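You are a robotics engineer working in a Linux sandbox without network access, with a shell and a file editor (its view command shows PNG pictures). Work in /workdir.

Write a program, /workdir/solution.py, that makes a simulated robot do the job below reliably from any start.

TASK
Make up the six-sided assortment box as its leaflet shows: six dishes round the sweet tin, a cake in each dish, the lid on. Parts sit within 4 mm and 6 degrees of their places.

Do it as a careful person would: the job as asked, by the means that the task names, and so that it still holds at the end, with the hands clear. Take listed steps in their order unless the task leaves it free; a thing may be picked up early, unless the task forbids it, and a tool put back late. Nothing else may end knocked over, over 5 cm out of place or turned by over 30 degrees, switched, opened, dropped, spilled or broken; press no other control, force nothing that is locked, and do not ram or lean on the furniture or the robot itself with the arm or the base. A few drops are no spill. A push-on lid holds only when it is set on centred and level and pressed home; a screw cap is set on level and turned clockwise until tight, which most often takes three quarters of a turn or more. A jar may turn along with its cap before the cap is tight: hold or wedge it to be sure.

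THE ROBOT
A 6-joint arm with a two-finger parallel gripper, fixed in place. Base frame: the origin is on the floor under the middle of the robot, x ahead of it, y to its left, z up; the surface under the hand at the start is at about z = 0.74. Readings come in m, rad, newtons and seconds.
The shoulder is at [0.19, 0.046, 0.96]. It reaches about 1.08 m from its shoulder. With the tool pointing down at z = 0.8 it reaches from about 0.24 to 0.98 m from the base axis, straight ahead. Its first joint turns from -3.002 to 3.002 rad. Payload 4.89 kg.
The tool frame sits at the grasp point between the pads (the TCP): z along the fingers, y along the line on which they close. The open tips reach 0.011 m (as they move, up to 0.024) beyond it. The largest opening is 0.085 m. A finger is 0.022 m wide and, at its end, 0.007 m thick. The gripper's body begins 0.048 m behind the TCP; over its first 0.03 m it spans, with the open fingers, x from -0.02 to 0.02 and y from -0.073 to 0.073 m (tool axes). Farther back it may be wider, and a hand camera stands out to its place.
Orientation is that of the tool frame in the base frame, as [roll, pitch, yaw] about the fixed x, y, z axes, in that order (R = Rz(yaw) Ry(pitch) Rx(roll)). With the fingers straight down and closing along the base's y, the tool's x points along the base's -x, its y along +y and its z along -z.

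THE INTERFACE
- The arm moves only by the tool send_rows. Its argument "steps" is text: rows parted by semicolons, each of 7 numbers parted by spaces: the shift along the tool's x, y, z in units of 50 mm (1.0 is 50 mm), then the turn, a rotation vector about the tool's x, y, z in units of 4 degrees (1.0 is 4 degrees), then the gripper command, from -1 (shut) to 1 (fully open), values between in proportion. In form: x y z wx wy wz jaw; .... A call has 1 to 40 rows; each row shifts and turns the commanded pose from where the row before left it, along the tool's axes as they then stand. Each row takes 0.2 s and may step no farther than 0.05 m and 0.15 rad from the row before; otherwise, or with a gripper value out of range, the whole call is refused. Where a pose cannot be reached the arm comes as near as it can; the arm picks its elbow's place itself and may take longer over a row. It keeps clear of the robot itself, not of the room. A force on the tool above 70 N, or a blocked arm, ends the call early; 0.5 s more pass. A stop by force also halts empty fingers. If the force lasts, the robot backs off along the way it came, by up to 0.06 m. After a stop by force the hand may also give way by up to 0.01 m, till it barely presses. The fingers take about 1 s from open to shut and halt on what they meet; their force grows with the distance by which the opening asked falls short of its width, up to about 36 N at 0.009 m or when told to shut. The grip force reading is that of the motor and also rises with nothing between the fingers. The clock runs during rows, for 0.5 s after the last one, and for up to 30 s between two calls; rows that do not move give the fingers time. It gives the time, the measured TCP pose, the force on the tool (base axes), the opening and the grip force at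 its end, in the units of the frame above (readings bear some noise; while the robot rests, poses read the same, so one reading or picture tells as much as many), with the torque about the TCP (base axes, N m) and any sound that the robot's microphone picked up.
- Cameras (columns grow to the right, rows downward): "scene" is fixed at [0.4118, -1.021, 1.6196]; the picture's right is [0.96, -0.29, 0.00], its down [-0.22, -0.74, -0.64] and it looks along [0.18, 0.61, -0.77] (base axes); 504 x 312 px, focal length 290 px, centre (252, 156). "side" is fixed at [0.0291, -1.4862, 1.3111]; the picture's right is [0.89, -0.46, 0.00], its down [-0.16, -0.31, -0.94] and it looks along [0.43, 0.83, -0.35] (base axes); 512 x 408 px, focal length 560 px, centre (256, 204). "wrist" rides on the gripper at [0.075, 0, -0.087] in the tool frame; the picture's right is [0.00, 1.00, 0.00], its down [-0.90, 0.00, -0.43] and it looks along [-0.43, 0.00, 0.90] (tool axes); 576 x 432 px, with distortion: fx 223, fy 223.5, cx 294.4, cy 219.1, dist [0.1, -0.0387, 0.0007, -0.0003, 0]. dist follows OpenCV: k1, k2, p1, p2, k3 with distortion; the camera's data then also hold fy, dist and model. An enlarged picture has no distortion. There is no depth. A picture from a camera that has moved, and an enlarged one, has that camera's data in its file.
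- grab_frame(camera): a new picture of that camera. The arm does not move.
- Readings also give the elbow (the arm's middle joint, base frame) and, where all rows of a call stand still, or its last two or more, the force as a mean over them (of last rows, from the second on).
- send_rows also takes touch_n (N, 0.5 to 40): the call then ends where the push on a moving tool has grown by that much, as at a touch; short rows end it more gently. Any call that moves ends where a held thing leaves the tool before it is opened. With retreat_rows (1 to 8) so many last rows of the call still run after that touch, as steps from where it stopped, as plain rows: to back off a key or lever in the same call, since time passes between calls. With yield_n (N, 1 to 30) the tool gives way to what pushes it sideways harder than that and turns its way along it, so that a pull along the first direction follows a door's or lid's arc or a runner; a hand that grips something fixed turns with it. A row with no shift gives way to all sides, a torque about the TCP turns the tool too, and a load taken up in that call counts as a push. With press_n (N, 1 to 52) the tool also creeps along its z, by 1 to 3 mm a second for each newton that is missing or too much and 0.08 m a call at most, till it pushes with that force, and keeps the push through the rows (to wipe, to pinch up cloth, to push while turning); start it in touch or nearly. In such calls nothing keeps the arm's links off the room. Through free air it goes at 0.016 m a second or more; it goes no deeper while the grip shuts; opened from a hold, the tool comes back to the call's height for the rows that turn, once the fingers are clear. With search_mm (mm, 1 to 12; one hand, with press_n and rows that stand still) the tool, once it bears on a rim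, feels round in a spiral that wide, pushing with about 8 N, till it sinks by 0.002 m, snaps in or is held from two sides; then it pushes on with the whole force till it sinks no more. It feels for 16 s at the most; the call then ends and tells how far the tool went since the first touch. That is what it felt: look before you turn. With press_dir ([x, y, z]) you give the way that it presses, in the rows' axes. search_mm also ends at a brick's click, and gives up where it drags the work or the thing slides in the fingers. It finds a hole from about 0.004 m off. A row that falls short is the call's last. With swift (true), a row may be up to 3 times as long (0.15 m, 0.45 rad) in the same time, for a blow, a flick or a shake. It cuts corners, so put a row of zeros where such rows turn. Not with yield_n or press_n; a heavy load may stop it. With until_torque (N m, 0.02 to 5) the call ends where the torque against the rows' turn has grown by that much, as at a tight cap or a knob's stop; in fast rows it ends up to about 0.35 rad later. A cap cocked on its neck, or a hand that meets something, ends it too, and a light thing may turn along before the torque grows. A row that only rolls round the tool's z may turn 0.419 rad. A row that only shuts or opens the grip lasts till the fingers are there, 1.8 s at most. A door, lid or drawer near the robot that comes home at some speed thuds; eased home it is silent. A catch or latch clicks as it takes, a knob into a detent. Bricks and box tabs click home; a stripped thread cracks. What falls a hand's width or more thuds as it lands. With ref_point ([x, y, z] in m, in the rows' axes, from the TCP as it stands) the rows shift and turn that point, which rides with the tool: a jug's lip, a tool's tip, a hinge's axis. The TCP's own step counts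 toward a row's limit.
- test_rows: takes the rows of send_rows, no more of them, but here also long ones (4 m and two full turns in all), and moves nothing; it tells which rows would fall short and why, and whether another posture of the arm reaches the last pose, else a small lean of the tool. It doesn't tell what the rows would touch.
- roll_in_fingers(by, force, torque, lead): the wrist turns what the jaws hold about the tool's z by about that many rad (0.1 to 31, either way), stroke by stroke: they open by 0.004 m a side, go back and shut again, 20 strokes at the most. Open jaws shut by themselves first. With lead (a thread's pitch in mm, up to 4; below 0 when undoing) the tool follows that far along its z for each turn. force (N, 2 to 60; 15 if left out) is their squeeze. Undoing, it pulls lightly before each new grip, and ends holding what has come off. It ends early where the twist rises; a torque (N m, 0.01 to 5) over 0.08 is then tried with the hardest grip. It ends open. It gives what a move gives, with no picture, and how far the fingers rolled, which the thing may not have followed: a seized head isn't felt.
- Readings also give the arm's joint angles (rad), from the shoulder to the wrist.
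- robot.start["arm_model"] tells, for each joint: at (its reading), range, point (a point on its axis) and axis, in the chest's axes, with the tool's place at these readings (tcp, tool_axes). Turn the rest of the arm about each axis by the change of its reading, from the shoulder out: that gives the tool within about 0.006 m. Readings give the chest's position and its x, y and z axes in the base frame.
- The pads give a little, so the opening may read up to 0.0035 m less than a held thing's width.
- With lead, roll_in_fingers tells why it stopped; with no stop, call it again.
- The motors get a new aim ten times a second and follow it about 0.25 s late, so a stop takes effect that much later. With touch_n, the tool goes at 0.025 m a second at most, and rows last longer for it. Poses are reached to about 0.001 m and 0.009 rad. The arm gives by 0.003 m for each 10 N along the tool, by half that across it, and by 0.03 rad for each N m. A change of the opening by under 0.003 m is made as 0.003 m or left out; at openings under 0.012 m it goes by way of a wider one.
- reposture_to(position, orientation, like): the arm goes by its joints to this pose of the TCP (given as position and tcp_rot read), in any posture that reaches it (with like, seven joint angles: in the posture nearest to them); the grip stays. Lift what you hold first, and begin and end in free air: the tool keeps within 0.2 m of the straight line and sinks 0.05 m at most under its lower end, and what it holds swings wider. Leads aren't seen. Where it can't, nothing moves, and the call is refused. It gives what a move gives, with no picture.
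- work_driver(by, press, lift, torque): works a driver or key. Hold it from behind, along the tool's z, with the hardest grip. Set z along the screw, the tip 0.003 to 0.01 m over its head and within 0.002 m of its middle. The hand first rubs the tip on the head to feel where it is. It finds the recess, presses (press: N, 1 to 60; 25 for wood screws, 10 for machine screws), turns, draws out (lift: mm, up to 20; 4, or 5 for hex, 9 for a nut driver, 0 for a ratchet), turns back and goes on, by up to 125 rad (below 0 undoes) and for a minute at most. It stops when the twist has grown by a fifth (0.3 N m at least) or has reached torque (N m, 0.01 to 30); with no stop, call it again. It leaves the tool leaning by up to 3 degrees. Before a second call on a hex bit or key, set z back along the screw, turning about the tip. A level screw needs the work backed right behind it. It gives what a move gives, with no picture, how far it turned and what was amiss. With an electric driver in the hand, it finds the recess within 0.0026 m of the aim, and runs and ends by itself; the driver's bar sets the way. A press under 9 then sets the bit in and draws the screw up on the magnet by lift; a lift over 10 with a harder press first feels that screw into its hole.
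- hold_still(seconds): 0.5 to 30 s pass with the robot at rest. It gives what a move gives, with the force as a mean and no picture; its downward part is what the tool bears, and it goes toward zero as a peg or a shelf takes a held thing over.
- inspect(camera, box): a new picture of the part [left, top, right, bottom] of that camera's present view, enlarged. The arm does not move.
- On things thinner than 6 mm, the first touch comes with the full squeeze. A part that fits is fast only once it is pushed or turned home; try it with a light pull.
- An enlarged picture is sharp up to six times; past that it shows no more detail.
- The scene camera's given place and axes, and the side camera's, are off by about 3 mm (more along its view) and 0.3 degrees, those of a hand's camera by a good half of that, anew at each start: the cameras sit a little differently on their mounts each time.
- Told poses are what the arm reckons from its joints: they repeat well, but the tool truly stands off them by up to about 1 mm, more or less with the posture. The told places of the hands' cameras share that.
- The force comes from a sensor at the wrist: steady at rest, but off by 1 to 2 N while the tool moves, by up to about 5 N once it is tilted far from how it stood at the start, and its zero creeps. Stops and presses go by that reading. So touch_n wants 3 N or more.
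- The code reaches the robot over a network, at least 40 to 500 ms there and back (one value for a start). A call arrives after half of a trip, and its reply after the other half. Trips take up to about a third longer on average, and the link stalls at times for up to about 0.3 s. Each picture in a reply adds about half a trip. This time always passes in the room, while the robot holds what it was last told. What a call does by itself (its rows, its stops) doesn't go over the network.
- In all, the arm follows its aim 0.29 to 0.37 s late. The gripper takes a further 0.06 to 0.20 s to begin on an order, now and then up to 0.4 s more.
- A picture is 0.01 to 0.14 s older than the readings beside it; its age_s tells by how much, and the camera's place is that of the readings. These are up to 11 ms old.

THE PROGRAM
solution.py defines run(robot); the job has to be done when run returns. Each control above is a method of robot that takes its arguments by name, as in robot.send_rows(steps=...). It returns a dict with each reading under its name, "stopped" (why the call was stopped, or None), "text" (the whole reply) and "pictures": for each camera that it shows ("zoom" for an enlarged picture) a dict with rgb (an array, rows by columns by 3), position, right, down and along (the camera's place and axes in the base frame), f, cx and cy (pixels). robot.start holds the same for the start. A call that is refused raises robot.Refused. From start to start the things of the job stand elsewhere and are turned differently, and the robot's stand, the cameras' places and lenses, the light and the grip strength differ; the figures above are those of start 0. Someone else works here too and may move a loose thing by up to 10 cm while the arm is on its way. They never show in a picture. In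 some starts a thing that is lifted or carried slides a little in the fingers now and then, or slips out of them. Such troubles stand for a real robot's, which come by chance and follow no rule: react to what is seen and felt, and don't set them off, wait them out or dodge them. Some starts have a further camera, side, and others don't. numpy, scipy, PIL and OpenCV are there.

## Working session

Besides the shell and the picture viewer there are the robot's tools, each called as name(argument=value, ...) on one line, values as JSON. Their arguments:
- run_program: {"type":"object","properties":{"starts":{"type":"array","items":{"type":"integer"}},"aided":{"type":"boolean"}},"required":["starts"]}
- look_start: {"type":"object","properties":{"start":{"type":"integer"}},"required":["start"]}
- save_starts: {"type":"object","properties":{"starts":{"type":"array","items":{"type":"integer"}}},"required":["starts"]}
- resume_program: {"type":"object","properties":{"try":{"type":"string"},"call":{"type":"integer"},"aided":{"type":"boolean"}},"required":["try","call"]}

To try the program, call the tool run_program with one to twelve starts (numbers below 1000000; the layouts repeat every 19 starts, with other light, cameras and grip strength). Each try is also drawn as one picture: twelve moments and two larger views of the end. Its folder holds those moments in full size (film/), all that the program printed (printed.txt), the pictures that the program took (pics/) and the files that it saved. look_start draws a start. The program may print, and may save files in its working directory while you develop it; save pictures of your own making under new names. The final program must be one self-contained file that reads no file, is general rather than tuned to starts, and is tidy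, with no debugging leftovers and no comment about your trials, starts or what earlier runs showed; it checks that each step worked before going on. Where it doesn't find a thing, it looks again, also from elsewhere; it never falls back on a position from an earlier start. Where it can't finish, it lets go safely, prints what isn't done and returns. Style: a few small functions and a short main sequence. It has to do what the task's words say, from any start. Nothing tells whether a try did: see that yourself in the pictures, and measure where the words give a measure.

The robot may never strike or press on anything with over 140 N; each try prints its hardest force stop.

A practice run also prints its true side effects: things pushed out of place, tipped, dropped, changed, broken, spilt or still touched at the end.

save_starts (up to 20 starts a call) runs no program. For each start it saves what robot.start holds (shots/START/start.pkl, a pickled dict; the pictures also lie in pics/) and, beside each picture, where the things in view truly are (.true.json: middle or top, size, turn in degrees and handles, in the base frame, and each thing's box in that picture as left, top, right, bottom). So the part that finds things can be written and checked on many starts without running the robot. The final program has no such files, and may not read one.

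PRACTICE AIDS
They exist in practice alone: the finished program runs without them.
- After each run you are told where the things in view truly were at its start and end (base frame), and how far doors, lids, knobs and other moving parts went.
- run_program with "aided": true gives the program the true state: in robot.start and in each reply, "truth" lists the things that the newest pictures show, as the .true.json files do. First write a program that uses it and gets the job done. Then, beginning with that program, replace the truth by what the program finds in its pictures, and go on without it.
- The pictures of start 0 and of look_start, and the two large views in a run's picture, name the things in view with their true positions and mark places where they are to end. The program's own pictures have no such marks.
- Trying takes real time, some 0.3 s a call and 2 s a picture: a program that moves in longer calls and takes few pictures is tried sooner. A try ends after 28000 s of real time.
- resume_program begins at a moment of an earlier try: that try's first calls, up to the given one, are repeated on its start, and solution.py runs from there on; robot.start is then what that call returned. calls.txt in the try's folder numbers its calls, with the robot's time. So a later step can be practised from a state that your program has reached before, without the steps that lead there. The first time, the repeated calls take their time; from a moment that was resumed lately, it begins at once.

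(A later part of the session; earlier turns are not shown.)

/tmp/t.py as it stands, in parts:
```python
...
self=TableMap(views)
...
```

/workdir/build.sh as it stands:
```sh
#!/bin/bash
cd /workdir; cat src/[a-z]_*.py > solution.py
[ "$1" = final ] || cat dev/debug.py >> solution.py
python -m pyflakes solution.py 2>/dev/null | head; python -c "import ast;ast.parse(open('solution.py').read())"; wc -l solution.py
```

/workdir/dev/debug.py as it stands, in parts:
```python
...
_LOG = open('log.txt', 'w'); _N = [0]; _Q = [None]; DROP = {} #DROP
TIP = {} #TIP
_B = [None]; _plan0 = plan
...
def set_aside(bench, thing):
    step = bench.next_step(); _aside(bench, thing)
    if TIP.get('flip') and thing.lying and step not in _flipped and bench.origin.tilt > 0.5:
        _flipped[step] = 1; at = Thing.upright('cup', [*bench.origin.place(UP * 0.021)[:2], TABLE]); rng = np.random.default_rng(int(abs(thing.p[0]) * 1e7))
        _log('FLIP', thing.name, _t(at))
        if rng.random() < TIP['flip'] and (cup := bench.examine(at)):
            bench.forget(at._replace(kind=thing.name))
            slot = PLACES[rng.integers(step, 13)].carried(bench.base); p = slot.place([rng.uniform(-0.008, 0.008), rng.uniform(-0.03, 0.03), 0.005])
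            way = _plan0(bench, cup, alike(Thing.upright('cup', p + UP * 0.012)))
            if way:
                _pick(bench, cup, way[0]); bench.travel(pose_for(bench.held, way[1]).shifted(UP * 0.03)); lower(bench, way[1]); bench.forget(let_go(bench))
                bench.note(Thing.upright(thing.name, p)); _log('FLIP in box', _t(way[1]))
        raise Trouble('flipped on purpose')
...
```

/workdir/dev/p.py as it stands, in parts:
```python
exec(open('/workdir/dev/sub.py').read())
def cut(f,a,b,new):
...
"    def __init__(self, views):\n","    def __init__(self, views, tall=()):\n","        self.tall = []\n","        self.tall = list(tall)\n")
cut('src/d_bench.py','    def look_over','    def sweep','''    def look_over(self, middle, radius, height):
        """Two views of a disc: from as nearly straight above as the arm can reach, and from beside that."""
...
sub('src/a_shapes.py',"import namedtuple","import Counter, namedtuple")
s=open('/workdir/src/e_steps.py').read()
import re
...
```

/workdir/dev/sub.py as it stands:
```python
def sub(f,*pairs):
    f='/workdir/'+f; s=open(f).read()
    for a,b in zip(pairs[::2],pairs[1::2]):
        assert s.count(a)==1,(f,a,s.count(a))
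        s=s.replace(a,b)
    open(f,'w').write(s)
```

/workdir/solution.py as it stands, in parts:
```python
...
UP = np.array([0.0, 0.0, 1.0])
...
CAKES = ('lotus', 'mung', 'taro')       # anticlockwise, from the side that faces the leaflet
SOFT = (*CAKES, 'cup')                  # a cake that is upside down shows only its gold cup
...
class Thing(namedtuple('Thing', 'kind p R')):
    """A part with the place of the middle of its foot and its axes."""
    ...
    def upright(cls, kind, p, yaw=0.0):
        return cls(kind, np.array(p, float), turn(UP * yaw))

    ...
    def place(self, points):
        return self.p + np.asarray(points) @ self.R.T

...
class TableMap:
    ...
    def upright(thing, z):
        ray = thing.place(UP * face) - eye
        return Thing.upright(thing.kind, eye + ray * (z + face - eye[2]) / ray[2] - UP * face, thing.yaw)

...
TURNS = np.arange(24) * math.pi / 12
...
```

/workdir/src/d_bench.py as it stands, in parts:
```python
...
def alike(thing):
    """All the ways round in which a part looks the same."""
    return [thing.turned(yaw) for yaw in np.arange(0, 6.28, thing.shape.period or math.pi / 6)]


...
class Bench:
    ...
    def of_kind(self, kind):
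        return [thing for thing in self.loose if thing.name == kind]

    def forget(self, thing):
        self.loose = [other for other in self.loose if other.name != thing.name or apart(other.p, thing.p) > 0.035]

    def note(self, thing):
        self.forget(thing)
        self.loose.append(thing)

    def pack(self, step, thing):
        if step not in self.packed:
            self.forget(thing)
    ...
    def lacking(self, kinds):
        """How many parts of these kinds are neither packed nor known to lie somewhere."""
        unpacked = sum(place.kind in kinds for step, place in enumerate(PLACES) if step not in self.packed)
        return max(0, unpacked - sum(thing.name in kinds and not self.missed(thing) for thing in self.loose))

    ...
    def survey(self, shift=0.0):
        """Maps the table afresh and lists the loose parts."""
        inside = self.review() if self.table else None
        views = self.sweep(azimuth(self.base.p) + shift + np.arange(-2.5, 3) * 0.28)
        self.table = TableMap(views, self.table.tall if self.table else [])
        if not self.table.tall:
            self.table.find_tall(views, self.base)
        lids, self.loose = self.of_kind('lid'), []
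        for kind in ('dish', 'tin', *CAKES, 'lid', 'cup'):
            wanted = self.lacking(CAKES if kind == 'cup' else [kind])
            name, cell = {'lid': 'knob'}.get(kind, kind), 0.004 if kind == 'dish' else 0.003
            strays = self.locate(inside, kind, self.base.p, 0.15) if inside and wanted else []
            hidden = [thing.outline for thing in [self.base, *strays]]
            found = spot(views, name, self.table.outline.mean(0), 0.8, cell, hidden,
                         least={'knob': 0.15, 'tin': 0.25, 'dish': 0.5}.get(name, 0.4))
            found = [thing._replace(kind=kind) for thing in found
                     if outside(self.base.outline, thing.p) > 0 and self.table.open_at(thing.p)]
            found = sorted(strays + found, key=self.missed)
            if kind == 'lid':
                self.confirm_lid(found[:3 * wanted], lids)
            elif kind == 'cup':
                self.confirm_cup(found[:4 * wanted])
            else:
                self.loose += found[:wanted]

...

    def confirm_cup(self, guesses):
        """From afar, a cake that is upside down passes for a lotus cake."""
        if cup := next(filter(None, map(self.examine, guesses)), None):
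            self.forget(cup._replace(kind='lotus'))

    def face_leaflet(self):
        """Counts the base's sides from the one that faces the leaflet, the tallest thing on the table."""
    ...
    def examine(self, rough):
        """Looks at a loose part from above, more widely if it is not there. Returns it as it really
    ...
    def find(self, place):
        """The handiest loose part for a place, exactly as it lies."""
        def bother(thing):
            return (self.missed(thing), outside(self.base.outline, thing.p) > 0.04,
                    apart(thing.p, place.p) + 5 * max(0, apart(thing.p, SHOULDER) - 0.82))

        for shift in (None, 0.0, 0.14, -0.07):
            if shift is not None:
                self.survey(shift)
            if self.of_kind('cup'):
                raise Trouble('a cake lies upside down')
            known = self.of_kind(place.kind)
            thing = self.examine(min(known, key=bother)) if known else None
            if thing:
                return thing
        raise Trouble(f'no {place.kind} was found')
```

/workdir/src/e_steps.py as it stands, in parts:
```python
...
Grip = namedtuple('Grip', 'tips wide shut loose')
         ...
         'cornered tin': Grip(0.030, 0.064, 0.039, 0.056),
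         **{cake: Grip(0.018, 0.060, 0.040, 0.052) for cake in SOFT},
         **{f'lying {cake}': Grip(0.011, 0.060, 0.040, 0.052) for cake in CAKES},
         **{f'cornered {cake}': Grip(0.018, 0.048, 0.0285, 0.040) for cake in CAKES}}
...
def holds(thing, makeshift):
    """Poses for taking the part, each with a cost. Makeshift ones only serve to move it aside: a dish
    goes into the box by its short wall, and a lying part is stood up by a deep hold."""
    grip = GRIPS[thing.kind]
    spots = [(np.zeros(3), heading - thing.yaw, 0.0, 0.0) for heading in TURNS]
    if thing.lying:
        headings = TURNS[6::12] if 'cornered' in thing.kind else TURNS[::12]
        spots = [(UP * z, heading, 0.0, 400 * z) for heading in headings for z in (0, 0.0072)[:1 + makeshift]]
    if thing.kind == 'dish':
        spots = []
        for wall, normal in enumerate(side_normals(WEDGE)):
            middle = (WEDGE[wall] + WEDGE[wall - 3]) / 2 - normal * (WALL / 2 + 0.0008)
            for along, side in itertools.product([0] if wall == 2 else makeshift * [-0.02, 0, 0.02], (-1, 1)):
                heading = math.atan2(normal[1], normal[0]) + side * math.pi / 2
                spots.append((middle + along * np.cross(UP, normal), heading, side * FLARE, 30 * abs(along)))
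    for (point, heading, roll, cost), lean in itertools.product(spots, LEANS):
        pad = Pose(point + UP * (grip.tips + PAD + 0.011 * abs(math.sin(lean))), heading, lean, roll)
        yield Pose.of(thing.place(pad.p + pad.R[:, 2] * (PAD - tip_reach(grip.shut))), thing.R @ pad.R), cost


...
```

```bash
cd /workdir && for r in 43 29 36 23; do echo == $r; awk '/> pick_up cup/{on=1;n=0; print; next} on&&/send .* gap (39|40)\//{if(n++<4) printf "   %s %s", $10,$11} on&&/^ *[0-9.]+ (!|< let_go)/{print "  =>", substr($0,8,60); on=0}' runs/038_start$r/log.txt | sed 's/  */ /g' | cut -c1-150; done | head -70
```

```text
== 43
 858.8 > pick_up cup(515.5 190.8 z0.0 y0.0 t0.0) [510 181 z43.7 h1.05 l0.72 r0.00]
 gap 40/40.9 gap 40/40.9 gap 40/40.9 gap 40/40.3 => ! set_aside the move was stopped: stopped in row 4: the held
 941.6 > pick_up cup(523.8 185.1 z0.0 y0.0 t0.0) [520 178 z43.8 h1.05 l0.48 r0.00]
 gap 40/40.3 gap 40/40.3 gap 40/40.0 => ! pick_up the move was stopped: stopped in row 5: the held t
1020.7 > pick_up cup(523.0 183.5 z0.0 y0.0 t0.0) [520 178 z43.4 h1.05 l0.36 r0.00]
 gap 39/42.0 gap 39/39.5 gap 39/39.5 gap 39/39.5 => ! set_aside the cup is not in the fingers
1113.9 > pick_up cup(490.7 232.8 z0.0 y0.0 t0.0) [488 228 z43.4 h1.05 l0.36 r0.00]
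 gap 39/40.0 gap 39/39.5 gap 39/39.5 gap 39/39.2 => < let_go cup(569.9 214.8 z20.3 y0.3 t74.6) cpu 0.0
1643.4 > pick_up cup(626.6 301.9 z0.0 y0.0 t0.0) [622 294 z43.9 h1.05 l0.60 r0.00]
 gap 40/40.9 gap 40/40.9 gap 40/40.3 => ! pick_up the move was stopped: stopped in row 4: the held t
1720.4 > pick_up cup(626.0 301.0 z0.0 y0.0 t0.0) [621 293 z43.9 h1.05 l0.60 r0.00]
 gap 40/40.9 gap 40/40.9 gap 40/40.3 => ! pick_up the cup is not in the fingers
1799.2 > pick_up cup(624.9 301.2 z0.0 y0.0 t0.0) [619 292 z43.7 h1.05 l0.72 r0.00]
 gap 39/40.0 gap 39/40.0 gap 39/40.0 gap 39/40.0 => ! set_aside the move was stopped: stopped in row 14: the hel
2373.4 > pick_up cup(466.7 -315.5 z0.0 y0.0 t0.0) [467 -315 z40.6 h1.31 l-0.00 r0.00]
 gap 40/40.9 gap 40/40.9 gap 40/40.9 gap 40/40.9 => < let_go cup(786.9 34.3 z24.8 y0.0 t0.0) cpu 0.0
2537.3 > pick_up cup(788.2 34.8 z8.0 y0.0 t0.0) [784 27 z51.9 h1.05 l0.60 r0.00]
 gap 40/40.9 gap 40/40.9 gap 40/40.3 => ! pick_up the move was stopped: stopped in row 3: the held t
2625.5 > pick_up cup(788.7 34.7 z8.0 y0.0 t0.0) [784 27 z51.9 h1.05 l0.60 r0.00]
 gap 39/40.0 gap 39/42.0 gap 39/40.0 gap 39/40.0 => ! set_aside the cup is not in the fingers
2713.5 > pick_up cup(647.2 -72.1 z0.0 y0.0 t0.0) [650 -63 z43.9 h1.31 l-0.60 r0.00]
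 gap 39/39.5 gap 39/39.5 gap 39/38.9 => ! pick_up the move was stopped: stopped in row 5: the held t
2803.0 > pick_up cup(646.9 -69.2 z0.0 y0.0 t0.0) [649 -62 z43.8 h1.31 l-0.48 r0.00]
 gap 39/39.5 gap 39/39.5 gap 39/39.5 gap 39/38.9 => ! set_aside the move was stopped: stopped in row 14: the hel
2891.4 > pick_up cup(500.8 -203.8 z0.0 y0.0 t0.0) [505 -196 z43.9 h1.05 l-0.60 r0.00]
 gap 39/40.0 gap 39/40.0 gap 39/40.0 gap 39/40.0 => < let_go cup(485.6 -284.8 z21.6 y0.2 t74.3) cpu 0.0
== 29
 853.5 > pick_up cup(588.0 226.5 z0.0 y0.0 t0.0) [583 218 z43.9 h1.05 l0.60 r0.00]
 gap 40/40.0 gap 40/40.4 gap 40/40.4 gap 40/40.0 => ! set_aside the cup is not in the fingers
 945.4 > pick_up cup(582.9 230.5 z0.0 y0.0 t0.0) [577 221 z43.7 h1.05 l0.72 r0.00]
 gap 40/40.4 gap 40/40.4 gap 40/40.4 => ! pick_up the cup is not in the fingers
1024.5 > pick_up cup(582.5 231.0 z0.0 y0.0 t0.0) [578 223 z43.9 h1.05 l0.60 r0.00]
 gap 39/36.0 gap 39/39.6 gap 39/39.6 gap 39/39.6 => ! set_aside the cup is not in the fingers
1115.8 > pick_up cup(605.3 216.6 z0.0 y0.0 t0.0) [601 210 z43.8 h1.05 l0.48 r0.00]
 gap 39/39.6 gap 39/39.6 gap 39/39.6 gap 39/38.8 => ! set_aside the move was stopped: stopped in row 10: the hel
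1195.7 > pick_up cup(602.1 246.5 z0.0 y0.0 t0.0) [599 241 z43.4 h1.05 l0.36 r0.00]
 gap 39/38.8 gap 39/38.8 gap 39/38.8 gap 39/38.8 => < let_go cup(679.6 265.1 z20.3 y-0.0 t74.3) cpu 0.0
1482.3 > pick_up cup(722.0 352.8 z0.0 y0.0 t0.0) [722 353 z40.6 h1.05 l-0.00 r0.00]
 gap 40/40.8 gap 40/40.8 gap 40/40.8 gap 40/40.8 => < let_go cup(800.1 -13.6 z25.1 y0.0 t0.0) cpu 0.0
1623.7 > pick_up cup(797.6 -11.7 z8.0 y0.0 t0.0) [801 -24 z51.2 h-1.31 l-0.84 r0.00]
 gap 40/40.8 gap 40/40.8 gap 40/40.8 gap 40/40.4 => ! set_aside the cup is not in the fingers
1720.9 > pick_up cup(798.4 -11.5 z8.0 y0.0 t0.0) [802 -23 z51.2 h-1.31 l-0.84 r0.00]
 gap 39/49.2 gap 39/40.0 gap 39/40.0 gap 39/40.0 => ! set_aside the cup is not in the fingers
== 36
 628.5 > pick_up cup(404.5 -337.1 z0.0 y0.0 t0.0) [404 -337 z40.6 h0.79 l-0.00 r0.00]
 gap 40/39.1 gap 40/39.1 gap 40/39.1 gap 40/39.1 => < let_go cup(690.0 -173.8 z25.5 y-0.1 t0.3) cpu 0.0
 775.5 > pick_up cup(698.5 -176.9 z11.0 y0.0 t9.4) [700 -178 z55.8 h-0.52 l-0.44 r0.01]
 gap 40/40.0 gap 40/40.0 gap 40/40.0 gap 40/40.0 => ! set_aside the cup is not in the fingers
 882.2 > pick_up cup(696.5 -179.6 z10.6 y-0.2 t10.6) [697 -181 z55.4 h1.57 l0.42 r0.02]
 gap 39/39.1 gap 39/39.1 gap 39/39.1 gap 39/38.9 => ! set_aside the cup is not in the fingers
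 979.1 > pick_up cup(560.7 -112.8 z8.4 y-0.8 t12.3) [559 -113 z53.5 h0.26 l0.50 r0.01]
 gap 39/39.1 gap 39/39.1 gap 39/39.1 gap 39/38.9 => ! set_aside the cup is not in the fingers
1054.2 > pick_up cup(537.1 -68.2 z0.0 y0.0 t0.0) [534 -71 z42.7 h0.79 l0.24 r0.00]
 gap 39/33.1 gap 39/39.6 gap 39/39.6 gap 39/39.6 => ! set_aside the cup is not in the fingers
1125.2 > pick_up cup(537.5 -49.3 z0.0 y0.0 t0.0) [533 -53 z43.4 h0.79 l0.36 r0.00]
 gap 39/38.0 gap 39/38.0 gap 39/38.0 gap 39/38.0 => < let_go cup(554.7 30.2 z20.6 y-0.0 t74.3) cpu 0.0
== 23
 894.7 > pick_up cup(538.7 -44.5 z0.0 y0.0 t0.0) [539 -45 z40.6 h2.09 l-0.00 r0.00]
 gap 40/40.1 gap 40/40.1 gap 40/40.1 gap 40/40.1 => < let_go cup(865.1 -119.0 z24.4 y-0.0 t0.3) cpu 0.0
1049.2 > pick_up cup(865.6 -118.9 z8.0 y0.0 t0.0) [859 -108 z51.2 h2.09 l-0.84 r0.00]
 gap 40/40.5 gap 40/40.5 gap 40/40.1 => ! pick_up the move was stopped: stopped in row 3: the held t
1133.8 > pick_up cup(865.4 -118.7 z8.0 y0.0 t0.0) [859 -108 z51.2 h2.09 l-0.84 r0.00]
 gap 39/39.4 gap 39/39.4 gap 39/39.4 gap 39/39.1 => ! set_aside the move was stopped: stopped in row 12: the hel
1217.2 > pick_up cup(802.1 -201.0 z0.0 y0.0 t0.0) [805 -212 z43.7 h1.83 l0.72 r0.00]
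 gap 39/49.0 gap 39/39.4 gap 39/39.4 gap 39/39.1 => ! pick_up the cup is not in the fingers
1292.1 > pick_up cup(801.1 -200.7 z0.0 y0.0 t0.0) [801 -210 z43.9 h1.57 l0.60 r0.00]
 gap 39/39.1 gap 39/39.1 gap 39/38.8 => ! pick_up the move was stopped: stopped in row 3: the held t
1364.8 > pick_up cup(800.3 -200.8 z0.0 y0.0 t0.0) [799 -206 z43.4 h1.31 l0.36 r0.00]
 gap 39/39.4 gap 39/39.4 gap 39/39.1 => ! pick_up the move was stopped: stopped in row 5: the held t
```

```bash
cd /workdir && grep -B7 "set_aside the cup cannot" runs/038_start23/log.txt | grep -E "loose|examine|plan" | sed 's/  */ /g; s/tall .*//' | cut -c1-260 | head -14; echo; grep -E "settle.*<genexpr> dish|let_go dish|refind_base" runs/038_start36/log.txt | sed 's/  */ /g' | cut -c1-130 | tail -60 | head -40
```

```text
2802.5 loose lotus(743.7 -215.3 z0.0 y0.0 t0.0) mung(770.7 -296.3 z0.0 y0.0 t0.0) taro(578.7 9.7 z0.0 y0.0 t0.0) lid(660.2 200.0 z0.9 y29.7 t0.3) 
2802.5 > plan cup(745.1 -213.0 z0.0 y0.0 t0.0) .
2802.5 < plan None cpu 0.1
2802.5 > plan cup(745.1 -213.0 z0.0 y0.0 t0.0) .
2802.5 < plan None cpu 0.1
2864.0 loose lotus(744.0 -212.5 z0.0 y0.0 t0.0) mung(771.0 -296.5 z0.0 y0.0 t0.0) taro(576.0 9.5 z0.0 y0.0 t0.0) lid(660.2 200.0 z0.9 y29.7 t0.3) 
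2864.0 > plan cup(744.7 -213.5 z0.0 y0.0 t0.0) .
2864.0 < plan None cpu 0.1
2864.0 > plan cup(744.7 -213.5 z0.0 y0.0 t0.0) .
2864.0 < plan None cpu 0.1
2922.1 loose lotus(742.1 -214.6 z0.0 y0.0 t0.0) mung(769.1 -298.6 z0.0 y0.0 t0.0) taro(577.1 10.4 z0.0 y0.0 t0.0) lid(660.2 200.0 z0.9 y29.7 t0.3) 
2922.1 > plan cup(744.4 -213.5 z0.0 y0.0 t0.0) .
2922.1 < plan None cpu 0.1
2922.1 > plan cup(744.4 -213.5 z0.0 y0.0 t0.0) .

 222.2 < let_go dish(685.1 169.8 z0.0 y-89.5 t0.2) cpu 0.0
 227.8 fit#49 refind_base base(757.3 -118.6 z0.0 y-4.5 t0.0) q0.99 d [0.2 0.5 0. ] [ 0. 0. -0.1]
 227.8 settle#49 <genexpr> dish(826.9 -125.0 z5.0 y-4.2 t0.0) -> dish(826.6 -125.3 z5.0 y-4.1 t0.0) 0.97 0.96 0.96
 227.8 settle#49 <genexpr> dish(798.0 -61.5 z5.0 y55.4 t0.0) -> dish(797.6 -61.9 z5.0 y55.4 t0.0) 1.00 0.97 0.97
 227.8 settle#49 <genexpr> dish(727.2 -55.2 z5.0 y115.5 t0.0) -> dish(726.9 -55.6 z5.0 y115.6 t0.0) 1.00 0.96 0.96
 262.4 < let_go dish(687.7 -112.7 z4.4 y175.6 t0.3) cpu 0.0
 266.6 fit#56 refind_base base(756.7 -119.0 z0.0 y-4.5 t0.0) q1.00 d [-0.7 0.1 0. ] [ 0. 0. -0.]
 266.6 settle#56 <genexpr> dish(826.0 -125.7 z5.0 y-4.2 t0.0) -> dish(826.2 -125.5 z5.0 y-4.2 t0.0) 1.00 0.98 0.98
 266.6 settle#56 <genexpr> dish(797.0 -62.3 z5.0 y55.4 t0.0) -> dish(797.2 -62.0 z5.0 y55.3 t0.0) 0.93 1.00 1.00
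 266.6 settle#56 <genexpr> dish(726.2 -56.0 z5.0 y115.6 t0.0) -> dish(726.9 -55.6 z5.0 y115.5 t0.0) 1.00 1.00 1.00
 266.6 settle#56 <genexpr> dish(687.0 -112.5 z4.4 y175.6 t0.3) -> dish(687.2 -112.5 z5.0 y175.8 t0.0) 1.00 0.92 0.92
 299.4 < let_go dish(716.2 -176.6 z4.5 y-124.3 t0.0) cpu 0.0
 303.8 fit#63 refind_base base(756.0 -119.6 z0.0 y-4.4 t0.0) q1.00 d [-1. -1.2 0. ] [0. 0. 0.2]
 303.8 settle#63 <genexpr> dish(825.5 -126.0 z5.0 y-4.1 t0.0) -> dish(825.4 -125.9 z5.0 y-4.1 t0.0) 1.00 1.00 1.00
 303.8 settle#63 <genexpr> dish(796.4 -62.6 z5.0 y55.4 t0.0) -> dish(796.2 -62.5 z5.0 y55.4 t0.0) 0.94 1.00 1.00
 303.8 settle#63 <genexpr> dish(726.0 -56.3 z5.0 y115.6 t0.0) -> dish(725.9 -56.3 z5.0 y115.6 t0.0) 1.00 1.00 1.00
 303.8 settle#63 <genexpr> dish(686.5 -113.3 z5.0 y175.9 t0.0) -> dish(686.4 -113.0 z5.0 y175.8 t0.0) 1.00 1.00 1.00
 303.8 settle#63 <genexpr> dish(715.3 -177.7 z4.5 y-124.2 t0.0) -> dish(715.5 -176.9 z5.0 y-124.3 t0.0) 0.99 0.94 0.94
 328.3 fit#69 refind_base base(756.0 -119.4 z0.0 y-4.4 t0.0) q1.00 d [0.1 0.2 0. ] [ 0. 0. -0.]
 328.3 settle#69 <genexpr> dish(825.4 -125.7 z5.0 y-4.1 t0.0) -> dish(825.4 -125.6 z5.0 y-4.0 t0.0) 1.00 0.98 0.98
 328.3 settle#69 <genexpr> dish(796.3 -62.3 z5.0 y55.4 t0.0) -> dish(796.2 -62.2 z5.0 y55.4 t0.0) 0.93 1.00 1.00
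 328.3 settle#69 <genexpr> dish(726.0 -56.0 z5.0 y115.5 t0.0) -> dish(725.9 -55.9 z5.0 y115.6 t0.0) 1.00 0.98 0.98
 328.3 settle#69 <genexpr> dish(686.5 -112.8 z5.0 y175.8 t0.0) -> dish(686.3 -112.8 z5.0 y175.9 t0.0) 1.00 1.00 1.00
 328.3 settle#69 <genexpr> dish(715.6 -176.7 z5.0 y-124.3 t0.0) -> dish(715.5 -176.7 z5.0 y-124.4 t0.0) 1.00 0.98 0.98
 383.9 < let_go dish(786.7 -182.8 z5.1 y-64.5 t0.2) cpu 0.0
 388.4 fit#82 refind_base base(756.3 -120.5 z0.0 y-4.6 t0.0) q0.74 d [ 0.6 -1.5 0. ] [ 0. 0. -0.1]
 388.4 settle#82 <genexpr> dish(825.6 -126.8 z5.0 y-4.2 t0.0) -> dish(826.2 -126.8 z5.0 y-4.2 t0.0) 1.00 1.00 0.99
 388.4 settle#82 <genexpr> dish(796.7 -63.3 z5.0 y55.2 t0.0) -> dish(797.1 -63.4 z5.0 y55.4 t0.0) 0.99 0.97 0.97
 388.4 settle#82 <genexpr> dish(726.4 -56.8 z5.0 y115.4 t0.0) -> dish(726.6 -56.8 z5.0 y115.4 t0.0) 1.00 0.93 0.94
 388.4 settle#82 <genexpr> dish(686.6 -113.6 z5.0 y175.7 t0.0) -> dish(686.9 -113.6 z5.0 y175.6 t0.0) 1.00 0.99 0.99
 388.4 settle#82 <genexpr> dish(715.6 -177.6 z5.0 y-124.5 t0.0) -> dish(715.9 -177.6 z5.0 y-124.6 t0.0) 1.00 1.00 1.00
 388.4 settle#82 <genexpr> dish(787.1 -184.3 z5.1 y-64.6 t0.2) -> dish(786.6 -184.0 z5.0 y-64.6 t0.0) 0.97 0.95 0.94
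 423.5 fit#89 refind_base base(756.7 -120.2 z0.0 y-4.6 t0.0) q0.95 d [0. 0.2 0. ] [0. 0. 0.]
 454.8 fit#96 refind_base base(756.4 -120.5 z0.0 y-4.6 t0.0) q0.97 d [-0.4 -0.8 0. ] [ 0. 0. -0.1]
 486.7 fit#103 refind_base base(756.7 -120.5 z0.0 y-4.6 t0.0) q1.00 d [ 0.1 -0.3 0. ] [ 0. 0. -0.]
 516.5 fit#110 refind_base base(757.0 -120.6 z0.0 y-4.6 t0.0) q1.00 d [0.3 0.2 0. ] [ 0. 0. -0.1]
 552.2 fit#116 refind_base base(756.6 -120.4 z0.0 y-4.6 t0.0) q0.92 d [-0.4 0.1 0. ] [0. 0. 0.]
 565.4 fit#120 refind_base base(756.6 -120.3 z0.0 y-4.6 t0.0) q0.96 d [-0. 0.1 0. ] [ 0. 0. -0.]
 621.1 fit#131 refind_base base(756.7 -120.3 z0.0 y-4.6 t0.0) q1.00 d [0.1 0. 0. ] [0. 0. 0.]
 654.1 fit#137 refind_base base(756.6 -120.3 z0.0 y-4.6 t0.0) q0.94 d [-0.1 0. 0. ] [0. 0. 0.]
```

```bash
cd /workdir && python - <<'E'
exec(open('dev/sub.py').read())
sub('src/d_bench.py','''    def confirm_cup(self, guesses):
        """From afar, a cake that is upside down passes for a lotus cake."""
        if cup := next(filter(None, map(self.examine, guesses)), None):
            self.forget(cup._replace(kind='lotus'))

''','',
"""                self.confirm_cup(found[:4 * wanted])
""","""                for guess in found[:4 * wanted]:
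                    if self.examine(guess):
                        break
""",
"""        self.forget(thing)
        self.loose.append(thing)
""","""        self.forget(thing)
        if thing.kind == 'cup':
            self.forget(thing._replace(kind='lotus'))       # which it passes for from afar
        self.loose.append(thing)
""",
"""            known = self.of_kind(place.kind)
            thing = self.examine(min(known, key=bother)) if known else None
            if thing:
                return thing
""","""            known = self.of_kind(place.kind) if shift or not self.lacking([place.kind]) else []
            if known and (thing := self.examine(min(known, key=bother))):
                return thing
""",
'''"""The handiest loose part for a place, exactly as it lies."""''',
'''"""The handiest loose part for a place, exactly as it lies. If one of its kind is astray, it is sought first."""''')
sub('src/e_steps.py',
"""         **{cake: Grip(0.018, 0.060, 0.040, 0.052) for cake in SOFT},
""","""         'cup': Grip(0.007, 0.056, 0.040, 0.052),
         **{cake: Grip(0.018, 0.060, 0.040, 0.052) for cake in CAKES},
""",
"""    goes into the box by its short wall, and a lying part is stood up by a deep hold.\"\"\"
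""","""    goes into the box by its short wall, and a part that has fallen over is turned back by a deep hold.\"\"\"
""",
"""    spots = [(np.zeros(3), heading - thing.yaw, 0.0, 0.0) for heading in TURNS]
    if thing.lying:
        headings = TURNS[6::12] if 'cornered' in thing.kind else TURNS[::12]
        spots = [(UP * z, heading, 0.0, 400 * z) for heading in headings for z in (0, 0.0072)[:1 + makeshift]]
""","""    headings = TURNS[6::12] if 'cornered' in thing.kind else TURNS[::12] if thing.lying else TURNS - thing.yaw
    higher = [0.0072] if thing.lying else [0.011] if thing.kind == 'cup' else []
    spots = [(UP * z, heading, 0.0, 400 * z) for heading in headings for z in [0] + makeshift * higher]
""")
sub('dev/debug.py',"alike(Thing.upright('cup', p + UP * 0.012)))","alike(Thing.upright('cup', p + UP * 0.012)), True)")
E
./build.sh; awk 'length>120' src/*.py; sed -i "s/TIP = {} #TIP/TIP = {'cake':0.6,'flip':0.55} #TIP/" solution.py; rm -f runs/038*/v*.pkl runs/03[78]*/d*.jpg
```

```text
1543 solution.py
```

run_program(starts=[43,23,29,40,33], aided=true)

```text
start 43: the program ran to its end; ended at 992 s after 494 calls; force stops 0; side effects: none; picture: runs/039_start43/film.png
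truly, at the start (base frame, m): assortment box base middle [0.752, 0.093, 0.752], turned -88.0 degrees; wedge dish middle [0.472, 0.282, 0.749], turned -90.0 degrees; wedge dish middle [0.559, 0.481, 0.749], turned 30.0 degrees; wedge dish middle [0.691, 0.318, 0.749], turned 107.0 degrees; wedge dish middle [0.718, 0.502, 0.749], turned -77.0 degrees; wedge dish middle [0.827, 0.339, 0.749], turned 74.0 degrees; wedge dish middle [0.987, 0.433, 0.749], turned -136.0 degrees; lotus cake middle [0.504, 0.112, 0.755], turned 172.0 degrees; mung bean cake middle [0.582, -0.224, 0.761], turned -90.0 degrees; taro cake middle [0.496, -0.077, 0.755], turned -126.0 degrees; lotus cake middle [0.504, -0.17, 0.755], turned -111.0 degrees; mung bean cake middle [0.494, 0.001, 0.755], turned -49.0 degrees; taro cake middle [0.504, -0.258, 0.755], turned 114.0 degrees; round sweet tin middle [0.428, -0.216, 0.762], turned 95.0 degrees; assortment box lid middle [0.78, -0.185, 0.778], turned -60.0 degrees; cake board middle [0.582, -0.11, 0.743], turned -90.0 degrees
truly, at the end (base frame, m): assortment box base middle [0.753, 0.094, 0.752], turned -89.0 degrees; wedge dish middle [0.717, 0.154, 0.754], turned 31.0 degrees; wedge dish middle [0.683, 0.093, 0.754], turned 91.0 degrees; wedge dish middle [0.823, 0.096, 0.754], turned -89.0 degrees; wedge dish middle [0.718, 0.033, 0.754], turned 151.0 degrees; wedge dish middle [0.787, 0.155, 0.754], turned -29.0 degrees; wedge dish middle [0.788, 0.034, 0.754], turned -149.0 degrees; lotus cake middle [0.829, 0.095, 0.764], turned 151.0 degrees; mung bean cake middle [0.716, 0.028, 0.764], turned -88.0 degrees; taro cake middle [0.714, 0.159, 0.764], turned -89.0 degrees; lotus cake middle [0.678, 0.093, 0.764], turned -89.0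 degrees; mung bean cake middle [0.79, 0.16, 0.764], turned -30.0 degrees; taro cake middle [0.791, 0.031, 0.764], turned 150.0 degrees; round sweet tin middle [0.753, 0.094, 0.767], turned 95.0 degrees; assortment box lid middle [0.753, 0.094, 0.79], turned -90.0 degrees; cake board middle [0.582, -0.11, 0.743], turned -90.0 degrees
Part 3: the move was stopped: stopped in row 5: the held thing left the tool; the commanded pose is now the measured one.
Part 9: the move was stopped: stopped in row 14: the held thing left the tool; the commanded pose is now the measured one.
Part 11: the move was stopped: stopped in row 14: the held thing left the tool; the commanded pose is now the measured one.
Part 11: the move was stopped: stopped in row 5: the held thing left the tool; the commanded pose is now the measured one.
Part 11: the move was stopped: stopped in row 13: the held thing left the tool; the commanded pose is now the measured one.
t 991 views 164 packed 14
err d0.8/0 d0.2/0 d0.1/0 d0.2/0 d1.1/0 d1.1/0 t0.0/0 l1.1/0 m0.8/1 t0.8/0 l0.3/0 m0.8/1 t1.4/1 l0.0/1

start 23: the program ran to its end; ended at 3191 s after 1538 calls; force stops 0; side effects: mung cake broken; picture: runs/039_start23/film.png
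truly, at the start (base frame, m): assortment box base middle [0.819, -0.053, 0.752], turned -88.0 degrees; wedge dish middle [0.61, 0.175, 0.749], turned -116.0 degrees; wedge dish middle [0.648, 0.328, 0.749], turned 89.0 degrees; wedge dish middle [0.784, 0.189, 0.749], turned -92.0 degrees; wedge dish middle [0.766, 0.346, 0.749], turned 111.0 degrees; wedge dish middle [0.901, 0.181, 0.749], turned 101.0 degrees; wedge dish middle [0.915, 0.336, 0.749], turned -3.0 degrees; lotus cake middle [0.588, -0.317, 0.758], turned 86.0 degrees; mung bean cake middle [0.592, -0.377, 0.759], turned -90.0 degrees; taro cake middle [0.607, -0.173, 0.761], turned -2.0 degrees; lotus cake middle [0.54, -0.203, 0.755], turned 115.0 degrees; mung bean cake middle [0.544, 0.034, 0.755], turned -130.0 degrees; taro cake middle [0.479, -0.37, 0.755], turned 155.0 degrees; round sweet tin middle [0.85, -0.383, 0.762], turned -81.0 degrees; assortment box lid middle [0.83, -0.335, 0.778], turned -60.0 degrees; cake board middle [0.632, -0.26, 0.743], turned -90.0 degrees
truly, at the end (base frame, m): assortment box base middle [0.819, -0.053, 0.752], turned -88.0 degrees; wedge dish middle [0.851, 0.009, 0.754], turned -28.0 degrees; wedge dish middle [0.749, -0.055, 0.754], turned 92.0 degrees; wedge dish middle [0.887, -0.05, 0.754], turned -88.0 degrees; wedge dish middle [0.781, 0.006, 0.754], turned 32.0 degrees; wedge dish middle [0.785, -0.114, 0.754], turned 152.0 degrees; wedge dish middle [0.854, -0.111, 0.754], turned -148.0 degrees; lotus cake middle [0.894, -0.05, 0.764], turned 91.0 degrees; mung bean cake middle [0.783, -0.118, 0.764], turned 35.0 degrees; taro cake middle [0.779, 0.011, 0.764], turned 30.0 degrees; lotus cake middle [0.744, -0.054, 0.764], turned -88.0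 degrees; mung bean cake middle [0.854, 0.015, 0.764], turned -148.0 degrees; taro cake middle [0.86, -0.116, 0.764], turned 152.0 degrees; round sweet tin middle [0.819, -0.051, 0.767], turned -79.0 degrees; assortment box lid middle [0.819, -0.053, 0.79], turned -88.0 degrees; cake board middle [0.633, -0.26, 0.743], turned -90.0 degrees
Part 5: the move was stopped: stopped in row 6: the held thing left the tool; the commanded pose is now the measured one.
Part 8: tipped on purpose.
Part 8: flipped on purpose.
Part 9: tipped on purpose.
Part 9: the move was stopped: stopped in row 5: the held thing left the tool; the commanded pose is now the measured one.
Part 9: the cup is not in the fingers.
Part 11: flipped on purpose.
Part 11: a cake lies upside down.
Part 11: a cake lies upside down.
Part 12: tipped on purpose.
Part 12: the lying mung no longer lies where it was.
Part 12: the lying mung no longer lies where it was.
Part 12: flipped on purpose.
Part 12: a cake lies upside down.
Part 12: the lying mung is not in the fingers.
Part 12: the lying mung no longer lies where it was.
t 3190 views 601 packed 14
err d2.0/0 d0.9/0 d1.0/0 d0.4/0 d1.4/0 d2.5/0 t2.0/0 l0.4/1 m1.8/0 t0.5/2 l1.6/0 m1.5/3 t1.4/0 l0.0/0

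start 29: the program ran to its end; ended at 2857 s after 1374 calls; force stops 0; side effects: none; picture: runs/039_start29/film.png
truly, at the start (base frame, m): assortment box base middle [0.763, 0.049, 0.752], turned -89.0 degrees; wedge dish middle [0.518, 0.314, 0.749], turned -10.0 degrees; wedge dish middle [0.474, 0.44, 0.749], turned 177.0 degrees; wedge dish middle [0.678, 0.276, 0.749], turned 111.0 degrees; wedge dish middle [0.658, 0.445, 0.749], turned -28.0 degrees; wedge dish middle [0.838, 0.282, 0.749], turned -95.0 degrees; wedge dish middle [0.946, 0.442, 0.749], turned 142.0 degrees; lotus cake middle [0.573, 0.159, 0.755], turned 121.0 degrees; mung bean cake middle [0.469, -0.017, 0.755], turned -169.0 degrees; taro cake middle [0.497, 0.22, 0.755], turned -123.0 degrees; lotus cake middle [0.389, -0.231, 0.755], turned -159.0 degrees; mung bean cake middle [0.459, 0.058, 0.755], turned 48.0 degrees; taro cake middle [0.462, -0.096, 0.755], turned 140.0 degrees; round sweet tin middle [0.661, -0.388, 0.762], turned -104.0 degrees; assortment box lid middle [0.792, -0.269, 0.778], turned -65.0 degrees
truly, at the end (base frame, m): assortment box base middle [0.763, 0.048, 0.752], turned -89.0 degrees; wedge dish middle [0.727, 0.108, 0.754], turned 31.0 degrees; wedge dish middle [0.73, -0.013, 0.754], turned 151.0 degrees; wedge dish middle [0.833, 0.05, 0.754], turned -89.0 degrees; wedge dish middle [0.693, 0.047, 0.754], turned 91.0 degrees; wedge dish middle [0.797, 0.109, 0.754], turned -29.0 degrees; wedge dish middle [0.8, -0.011, 0.754], turned -149.0 degrees; lotus cake middle [0.838, 0.051, 0.764], turned 31.0 degrees; mung bean cake middle [0.727, -0.017, 0.764], turned -148.0 degrees; taro cake middle [0.803, -0.015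, 0.764], turned 151.0 degrees; lotus cake middle [0.69, 0.048, 0.764], turned 30.0 degrees; mung bean cake middle [0.8, 0.114, 0.764], turned 31.0 degrees; taro cake middle [0.725, 0.112, 0.764], turned 151.0 degrees; round sweet tin middle [0.763, 0.048, 0.767], turned -103.0 degrees; assortment box lid middle [0.763, 0.047, 0.79], turned -89.0 degrees; cake board middle [0.582, -0.16, 0.743], turned -90.0 degrees
Part 7: the move was stopped: stopped in row 5: the held thing left the tool; the commanded pose is now the measured one.
Part 8: tipped on purpose.
Part 8: flipped on purpose.
Part 8: a cake lies upside down.
Part 9: tipped on purpose.
Part 10: tipped on purpose.
Part 10: flipped on purpose.
Part 10: a cake lies upside down.
Part 10: the cup no longer lies where it was.
Part 11: tipped on purpose.
Part 11: flipped on purpose.
Part 11: a cake lies upside down.
Part 13: flipped on purpose.
Part 13: a cake lies upside down.
t 2855 views 516 packed 14
err d0.8/0 d0.2/0 d0.1/0 d0.2/0 d1.0/0 d1.4/0 t0.0/0 l1.7/0 m0.8/0 t0.7/0 l2.4/1 m0.7/1 t1.9/0 l1.0/0

start 40: the program ran to its end; ended at 2097 s after 1024 calls; force stops 0; side effects: none; picture: runs/039_start40/film.png
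truly, at the start (base frame, m): assortment box base middle [0.766, -0.304, 0.752], turned -88.0 degrees; wedge dish middle [0.431, -0.099, 0.749], turned 153.0 degrees; wedge dish middle [0.464, 0.072, 0.749], turned 165.0 degrees; wedge dish middle [0.693, -0.071, 0.749], turned 100.0 degrees; wedge dish middle [0.656, 0.1, 0.749], turned -56.0 degrees; wedge dish middle [0.83, -0.015, 0.749], turned 24.0 degrees; wedge dish middle [0.991, 0.067, 0.749], turned 159.0 degrees; lotus cake middle [0.573, -0.2, 0.755], turned 140.0 degrees; mung bean cake middle [0.395, -0.523, 0.755], turned -20.0 degrees; taro cake middle [0.601, -0.302, 0.761], turned 2.0 degrees; lotus cake middle [0.429, -0.435, 0.755], turned 60.0 degrees; mung bean cake middle [0.478, -0.248, 0.755], turned 115.0 degrees; taro cake middle [0.471, -0.733, 0.755], turned -140.0 degrees; round sweet tin middle [0.739, -0.636, 0.762], turned -68.0 degrees; assortment box lid middle [0.78, -0.585, 0.778], turned -60.0 degrees
truly, at the end (base frame, m): assortment box base middle [0.767, -0.301, 0.752], turned -88.0 degrees; wedge dish middle [0.731, -0.241, 0.754], turned 32.0 degrees; wedge dish middle [0.734, -0.362, 0.754], turned 152.0 degrees; wedge dish middle [0.837, -0.298, 0.754], turned -88.0 degrees; wedge dish middle [0.698, -0.303, 0.754], turned 93.0 degrees; wedge dish middle [0.8, -0.239, 0.754], turned -28.0 degrees; wedge dish middle [0.804, -0.36, 0.754], turned -148.0 degrees; lotus cake middle [0.335, -0.437, 0.761], turned 122.0 degrees; mung bean cake middle [0.395, -0.523, 0.755], turned -20.0 degrees; taro cake middle [0.605, -0.296, 0.767], turned -30.0 degrees; lotus cake middle [0.843, -0.298, 0.764], turned 33.0 degrees; mung bean cake middle [0.803, -0.235, 0.764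], turned 92.0 degrees; taro cake middle [0.471, -0.733, 0.755], turned -140.0 degrees; round sweet tin middle [0.767, -0.301, 0.767], turned -65.0 degrees; assortment box lid middle [0.656, -0.02, 0.778], turned -61.0 degrees; assortment box leaflet middle [1.014, -0.3, 0.873], turned -90.0 degrees
Part 4: the dish no longer lies where it was.
Part 5: the move was stopped: stopped in row 9: the held thing left the tool; the commanded pose is now the measured one.
Part 8: tipped on purpose.
Part 8: the lying lotus is not in the fingers.
Part 10: tipped on purpose.
Part 10: the lying taro no longer lies where it was.
Part 10: a cake lies upside down.
Part 10: a cake lies upside down.
Part 10: a cake lies upside down.
Part 10: a cake lies upside down.
Part 10: a cake lies upside down.
Part 10: a cake lies upside down.
Part 10: a cake lies upside down.
Part 10: a cake lies upside down.
Not done: the taro could not be put in its place. Still to pack: taro, lotus, mung, taro, lid
t 2097 views 420 packed 9
err d0.6/0 d0.2/0 d1.3/0 d1.1/1 d0.8/0 d0.4/0 t0.0/0 l1.1/1 m0.8/0 t135.6/2 l151.1/1 m150.2/0 t213.1/2 l302.1/27

start 33: the program ran to its end; ended at 2766 s after 1446 calls; force stops 0; side effects: none; picture: runs/039_start33/film.png
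truly, at the start (base frame, m): assortment box base middle [0.756, -0.033, 0.752], turned -90.0 degrees; wedge dish middle [0.611, 0.193, 0.749], turned -94.0 degrees; wedge dish middle [0.464, 0.33, 0.749], turned 137.0 degrees; wedge dish middle [0.928, 0.365, 0.749], turned -74.0 degrees; wedge dish middle [0.715, 0.362, 0.749], turned 87.0 degrees; wedge dish middle [0.769, 0.223, 0.749], turned -160.0 degrees; wedge dish middle [0.819, 0.38, 0.749], turned 93.0 degrees; lotus cake middle [0.502, -0.049, 0.755], turned 112.0 degrees; mung bean cake middle [0.434, -0.216, 0.755], turned 84.0 degrees; taro cake middle [0.491, 0.051, 0.755], turned -73.0 degrees; lotus cake middle [0.49, -0.129, 0.755], turned 84.0 degrees; mung bean cake middle [0.476, -0.357, 0.755], turned -124.0 degrees; taro cake middle [0.472, -0.504, 0.755], turned -46.0 degrees; round sweet tin middle [0.781, -0.314, 0.762], turned -106.0 degrees; assortment box lid middle [0.78, -0.285, 0.778], turned -60.0 degrees; cake board middle [0.582, -0.21, 0.743], turned -90.0 degrees
truly, at the end (base frame, m): assortment box base middle [0.758, -0.035, 0.752], turned -90.0 degrees; wedge dish middle [0.795, 0.025, 0.754], turned -30.0 degrees; wedge dish middle [0.689, -0.033, 0.754], turned 90.0 degrees; wedge dish middle [0.793, -0.096, 0.754], turned -150.0 degrees; wedge dish middle [0.725, 0.025, 0.754], turned 29.0 degrees; wedge dish middle [0.828, -0.036, 0.754], turned -90.0 degrees; wedge dish middle [0.723, -0.095, 0.754], turned 150.0 degrees; lotus cake middle [0.833, -0.036, 0.764], turned 90.0 degrees; mung bean cake middle [0.721, -0.1, 0.764], turned 30.0 degrees; taro cake middle [0.796, -0.101, 0.764], turned -92.0 degrees; lotus cake middle [0.684, -0.034, 0.764], turned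 90.0 degrees; mung bean cake middle [0.797, 0.03, 0.764], turned -151.0 degrees; taro cake middle [0.722, 0.031, 0.764], turned -31.0 degrees; round sweet tin middle [0.759, -0.034, 0.767], turned -106.0 degrees; assortment box lid middle [0.759, -0.036, 0.79], turned -30.0 degrees; cake board middle [0.582, -0.21, 0.743], turned -90.0 degrees
Part 8: the move was stopped: stopped in row 14: the held thing left the tool; the commanded pose is now the measured one.
Part 9: tipped on purpose.
Part 9: flipped on purpose.
Part 9: the mung no longer lies where it was.
Part 9: a cake lies upside down.
Part 10: tipped on purpose.
Part 10: flipped on purpose.
Part 10: a cake lies upside down.
Part 10: a cake lies upside down.
Part 10: the lying taro no longer lies where it was.
Part 12: flipped on purpose.
Part 12: a cake lies upside down.
Part 13: flipped on purpose.
Part 13: the lying taro no longer lies where it was.
Part 13: the lying taro is not in the fingers.
t 2765 views 581 packed 14
err d1.0/0 d2.1/0 d2.1/1 d2.2/0 d0.6/0 d0.4/0 t1.4/0 l1.0/0 m1.5/1 t1.8/1 l1.4/0 m0.5/0 t1.2/2 l1.4/0
```

```bash
cd /workdir; grep -E "examine|  loose|> pick_up|let_go |TIP|FLIP|! move_in" runs/039_start40/log.txt | grep -v "> let_go" | awk '/TIP lotus/{on=1} on' | sed 's/  */ /g; s/tall .*//; s/cpu.*//; s/ y0.0 t0.0//g; s/lid(.*//' | cut -c1-190 | head -75
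```

```text
 624.5 TIP lotus(569.0 -216.4 z22.7 y53.1 t77.3) 
 624.5 ! move_in tipped on purpose
 632.1 > examine lotus(572.6 -199.2 z0.0)
 638.6 < examine lying lotus(572.7 -186.3 z0.0 y78.8 t0.0) 
 666.6 loose lotus(431.0 -436.1 z0.0) lotus(575.0 -184.1 z0.0) mung(398.0 -520.1 z0.0) mung(479.0 -247.1 z0.0) taro(470.0 -730.1 z0.0) taro(602.0 -301.1 z0.0) 
 666.6 > pick_up lying lotus(572.7 -186.3 z0.0 y78.8 t0.0) [571 -194 z36.8 h1.38 l0.48 r0.00]
 696.4 ! move_in the lying lotus is not in the fingers
 708.2 > examine lying lotus(480.6 -354.1 z0.0 y78.9 t0.0)
 729.6 < examine lotus(428.9 -434.4 z0.0 y30.0 t0.0) 
 729.6 > pick_up lotus(428.9 -434.4 z0.0 y30.0 t0.0) [429 -434 z40.6 h1.31 l-0.00 r0.00]
 755.9 < let_go lotus(842.8 -297.4 z8.3 y2.7 t0.5) 
 761.1 > examine mung(479.0 -247.1 z0.0)
 767.9 < examine mung(478.1 -247.9 z0.0 y25.0 t0.0) 
 767.9 > pick_up mung(478.1 -247.9 z0.0 y25.0 t0.0) [478 -248 z40.6 h0.79 l-0.00 r0.00]
 793.5 < let_go mung(802.3 -234.0 z9.4 y2.2 t0.2) 
 798.7 > examine mung(801.9 -234.0 z8.0 y7.2 t0.0)
 806.4 < examine mung(802.1 -234.0 z8.0 y8.0 t0.0) 
 806.4 > pick_up mung(802.1 -234.0 z8.0 y8.0 t0.0) [802 -234 z48.6 h1.31 l-0.00 r0.00]
 830.2 < let_go mung(802.3 -234.4 z7.9 y2.0 t0.4) 
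 835.5 > examine taro(602.0 -301.1 z0.0)
 842.0 < examine taro(601.4 -301.5 z4.9 y33.0 t0.0) 
 842.0 > pick_up taro(601.4 -301.5 z4.9 y33.0 t0.0) [596 -311 z48.6 h1.05 l0.72 r0.00]
 868.4 < let_go taro(593.2 -316.5 z27.0 y33.7 t77.3) 
 868.4 TIP taro(592.8 -316.8 z27.5 y33.4 t77.3) 
 868.4 ! move_in tipped on purpose
 875.9 > examine taro(601.4 -301.5 z4.9)
 882.4 < examine lying taro(603.6 -298.2 z6.2 y60.0 t3.4) 
 910.6 > examine cup(478.3 -331.1 z0.0)
 930.1 < examine cup(476.4 -330.5 z0.0) 
 930.1 loose mung(397.3 -523.1 z0.0) lying taro(603.7 -299.5 z7.4 y63.7 t7.0) taro(469.3 -730.1 z0.0) 
 930.1 > pick_up lying taro(603.6 -298.2 z6.2 y60.0 t3.4) [599 -306 z43.5 h1.05 l0.66 r-0.00]
 934.8 ! move_in the lying taro no longer lies where it was
 943.2 > examine cup(476.4 -330.5 z0.0)
 950.3 < examine cup(472.0 -329.6 z1.8 y-1.9 t13.2) 
 978.2 > examine cup(478.7 -329.6 z0.0)
 997.0 < examine cup(476.6 -330.1 z0.0) 
 997.0 loose mung(397.7 -521.6 z0.0) taro(469.7 -728.6 z0.0) lying taro(603.4 -299.1 z7.1 y62.9 t6.5) 
 997.0 > pick_up cup(472.0 -329.6 z1.8 y-1.9 t13.2) [469 -328 z36.1 h-0.26 l0.49 r-0.02]
1023.8 < let_go cup(395.3 -349.9 z21.6 y-0.1 t74.3) 
1030.4 > examine cup(395.3 -349.9 z21.6 y-0.1 t74.3)
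1038.6 < examine cup(401.2 -353.6 z10.3 y-5.1 t47.2) 
1067.8 > examine cup(416.8 -354.7 z0.0)
1085.1 < examine cup(435.4 -359.4 z11.2 y2.1 t52.8) 
1085.1 loose mung(398.8 -519.7 z0.0) taro(470.8 -729.7 z0.0) taro(611.8 -285.7 z0.0) 
1085.1 > pick_up cup(401.2 -353.6 z10.3 y-5.1 t47.2) [417 -353 z41.3 h-3.13 l-0.02 r0.02]
1114.1 < let_go cup(335.0 -394.9 z21.2 y0.1 t74.3) 
1120.9 > examine cup(335.0 -394.9 z21.2 y0.1 t74.3)
1136.1 < examine None 
1171.2 > examine cup(600.5 -305.6 z0.0)
1195.3 < examine None 
1195.3 > examine cup(339.5 -392.6 z0.0)
1202.8 < examine cup(357.9 -396.7 z10.4 y2.6 t52.8) 
1202.8 loose mung(396.5 -521.6 z0.0) taro(471.5 -728.6 z0.0) taro(609.5 -287.6 z0.0) 
1202.8 ! move_in a cake lies upside down
1212.4 > examine cup(357.9 -396.7 z10.4 y2.6 t52.8)
1227.1 < examine None 
1255.0 > examine cup(340.6 -392.2 z0.0)
1274.8 < examine cup(357.9 -395.8 z10.6 y2.9 t52.0) 
1274.8 loose mung(397.6 -521.2 z0.0) taro(469.6 -731.2 z0.0) lying taro(610.2 -286.8 z6.2 y-118.5 t1.9) 
1274.8 ! move_in a cake lies upside down
1284.3 > examine cup(357.9 -395.8 z10.6 y2.9 t52.0)
1299.3 < examine None 
1328.0 > examine cup(598.3 -307.5 z0.0)
1354.6 < examine None 
1354.6 > examine cup(340.3 -391.5 z0.0)
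1362.0 < examine cup(357.8 -396.7 z10.4 y2.6 t52.5) 
1362.0 loose mung(397.3 -520.5 z0.0) taro(469.3 -730.5 z0.0) lying taro(613.3 -282.9 z6.3 y-125.4 t4.4) 
1362.0 ! move_in a cake lies upside down
1371.7 > examine cup(357.8 -396.7 z10.4 y2.6 t52.5)
1386.6 < examine None 
1415.2 > examine cup(338.0 -390.7 z0.0)
1435.0 < examine cup(357.9 -396.1 z10.9 y2.7 t52.8) 
1435.0 loose mung(398.0 -522.7 z0.0) taro(470.0 -729.7 z0.0) lying taro(609.1 -288.3 z5.0 y-117.4 t3.9) 
1435.0 ! move_in a cake lies upside down
1444.6 > examine cup(357.9 -396.1 z10.9 y2.7 t52.8)
```

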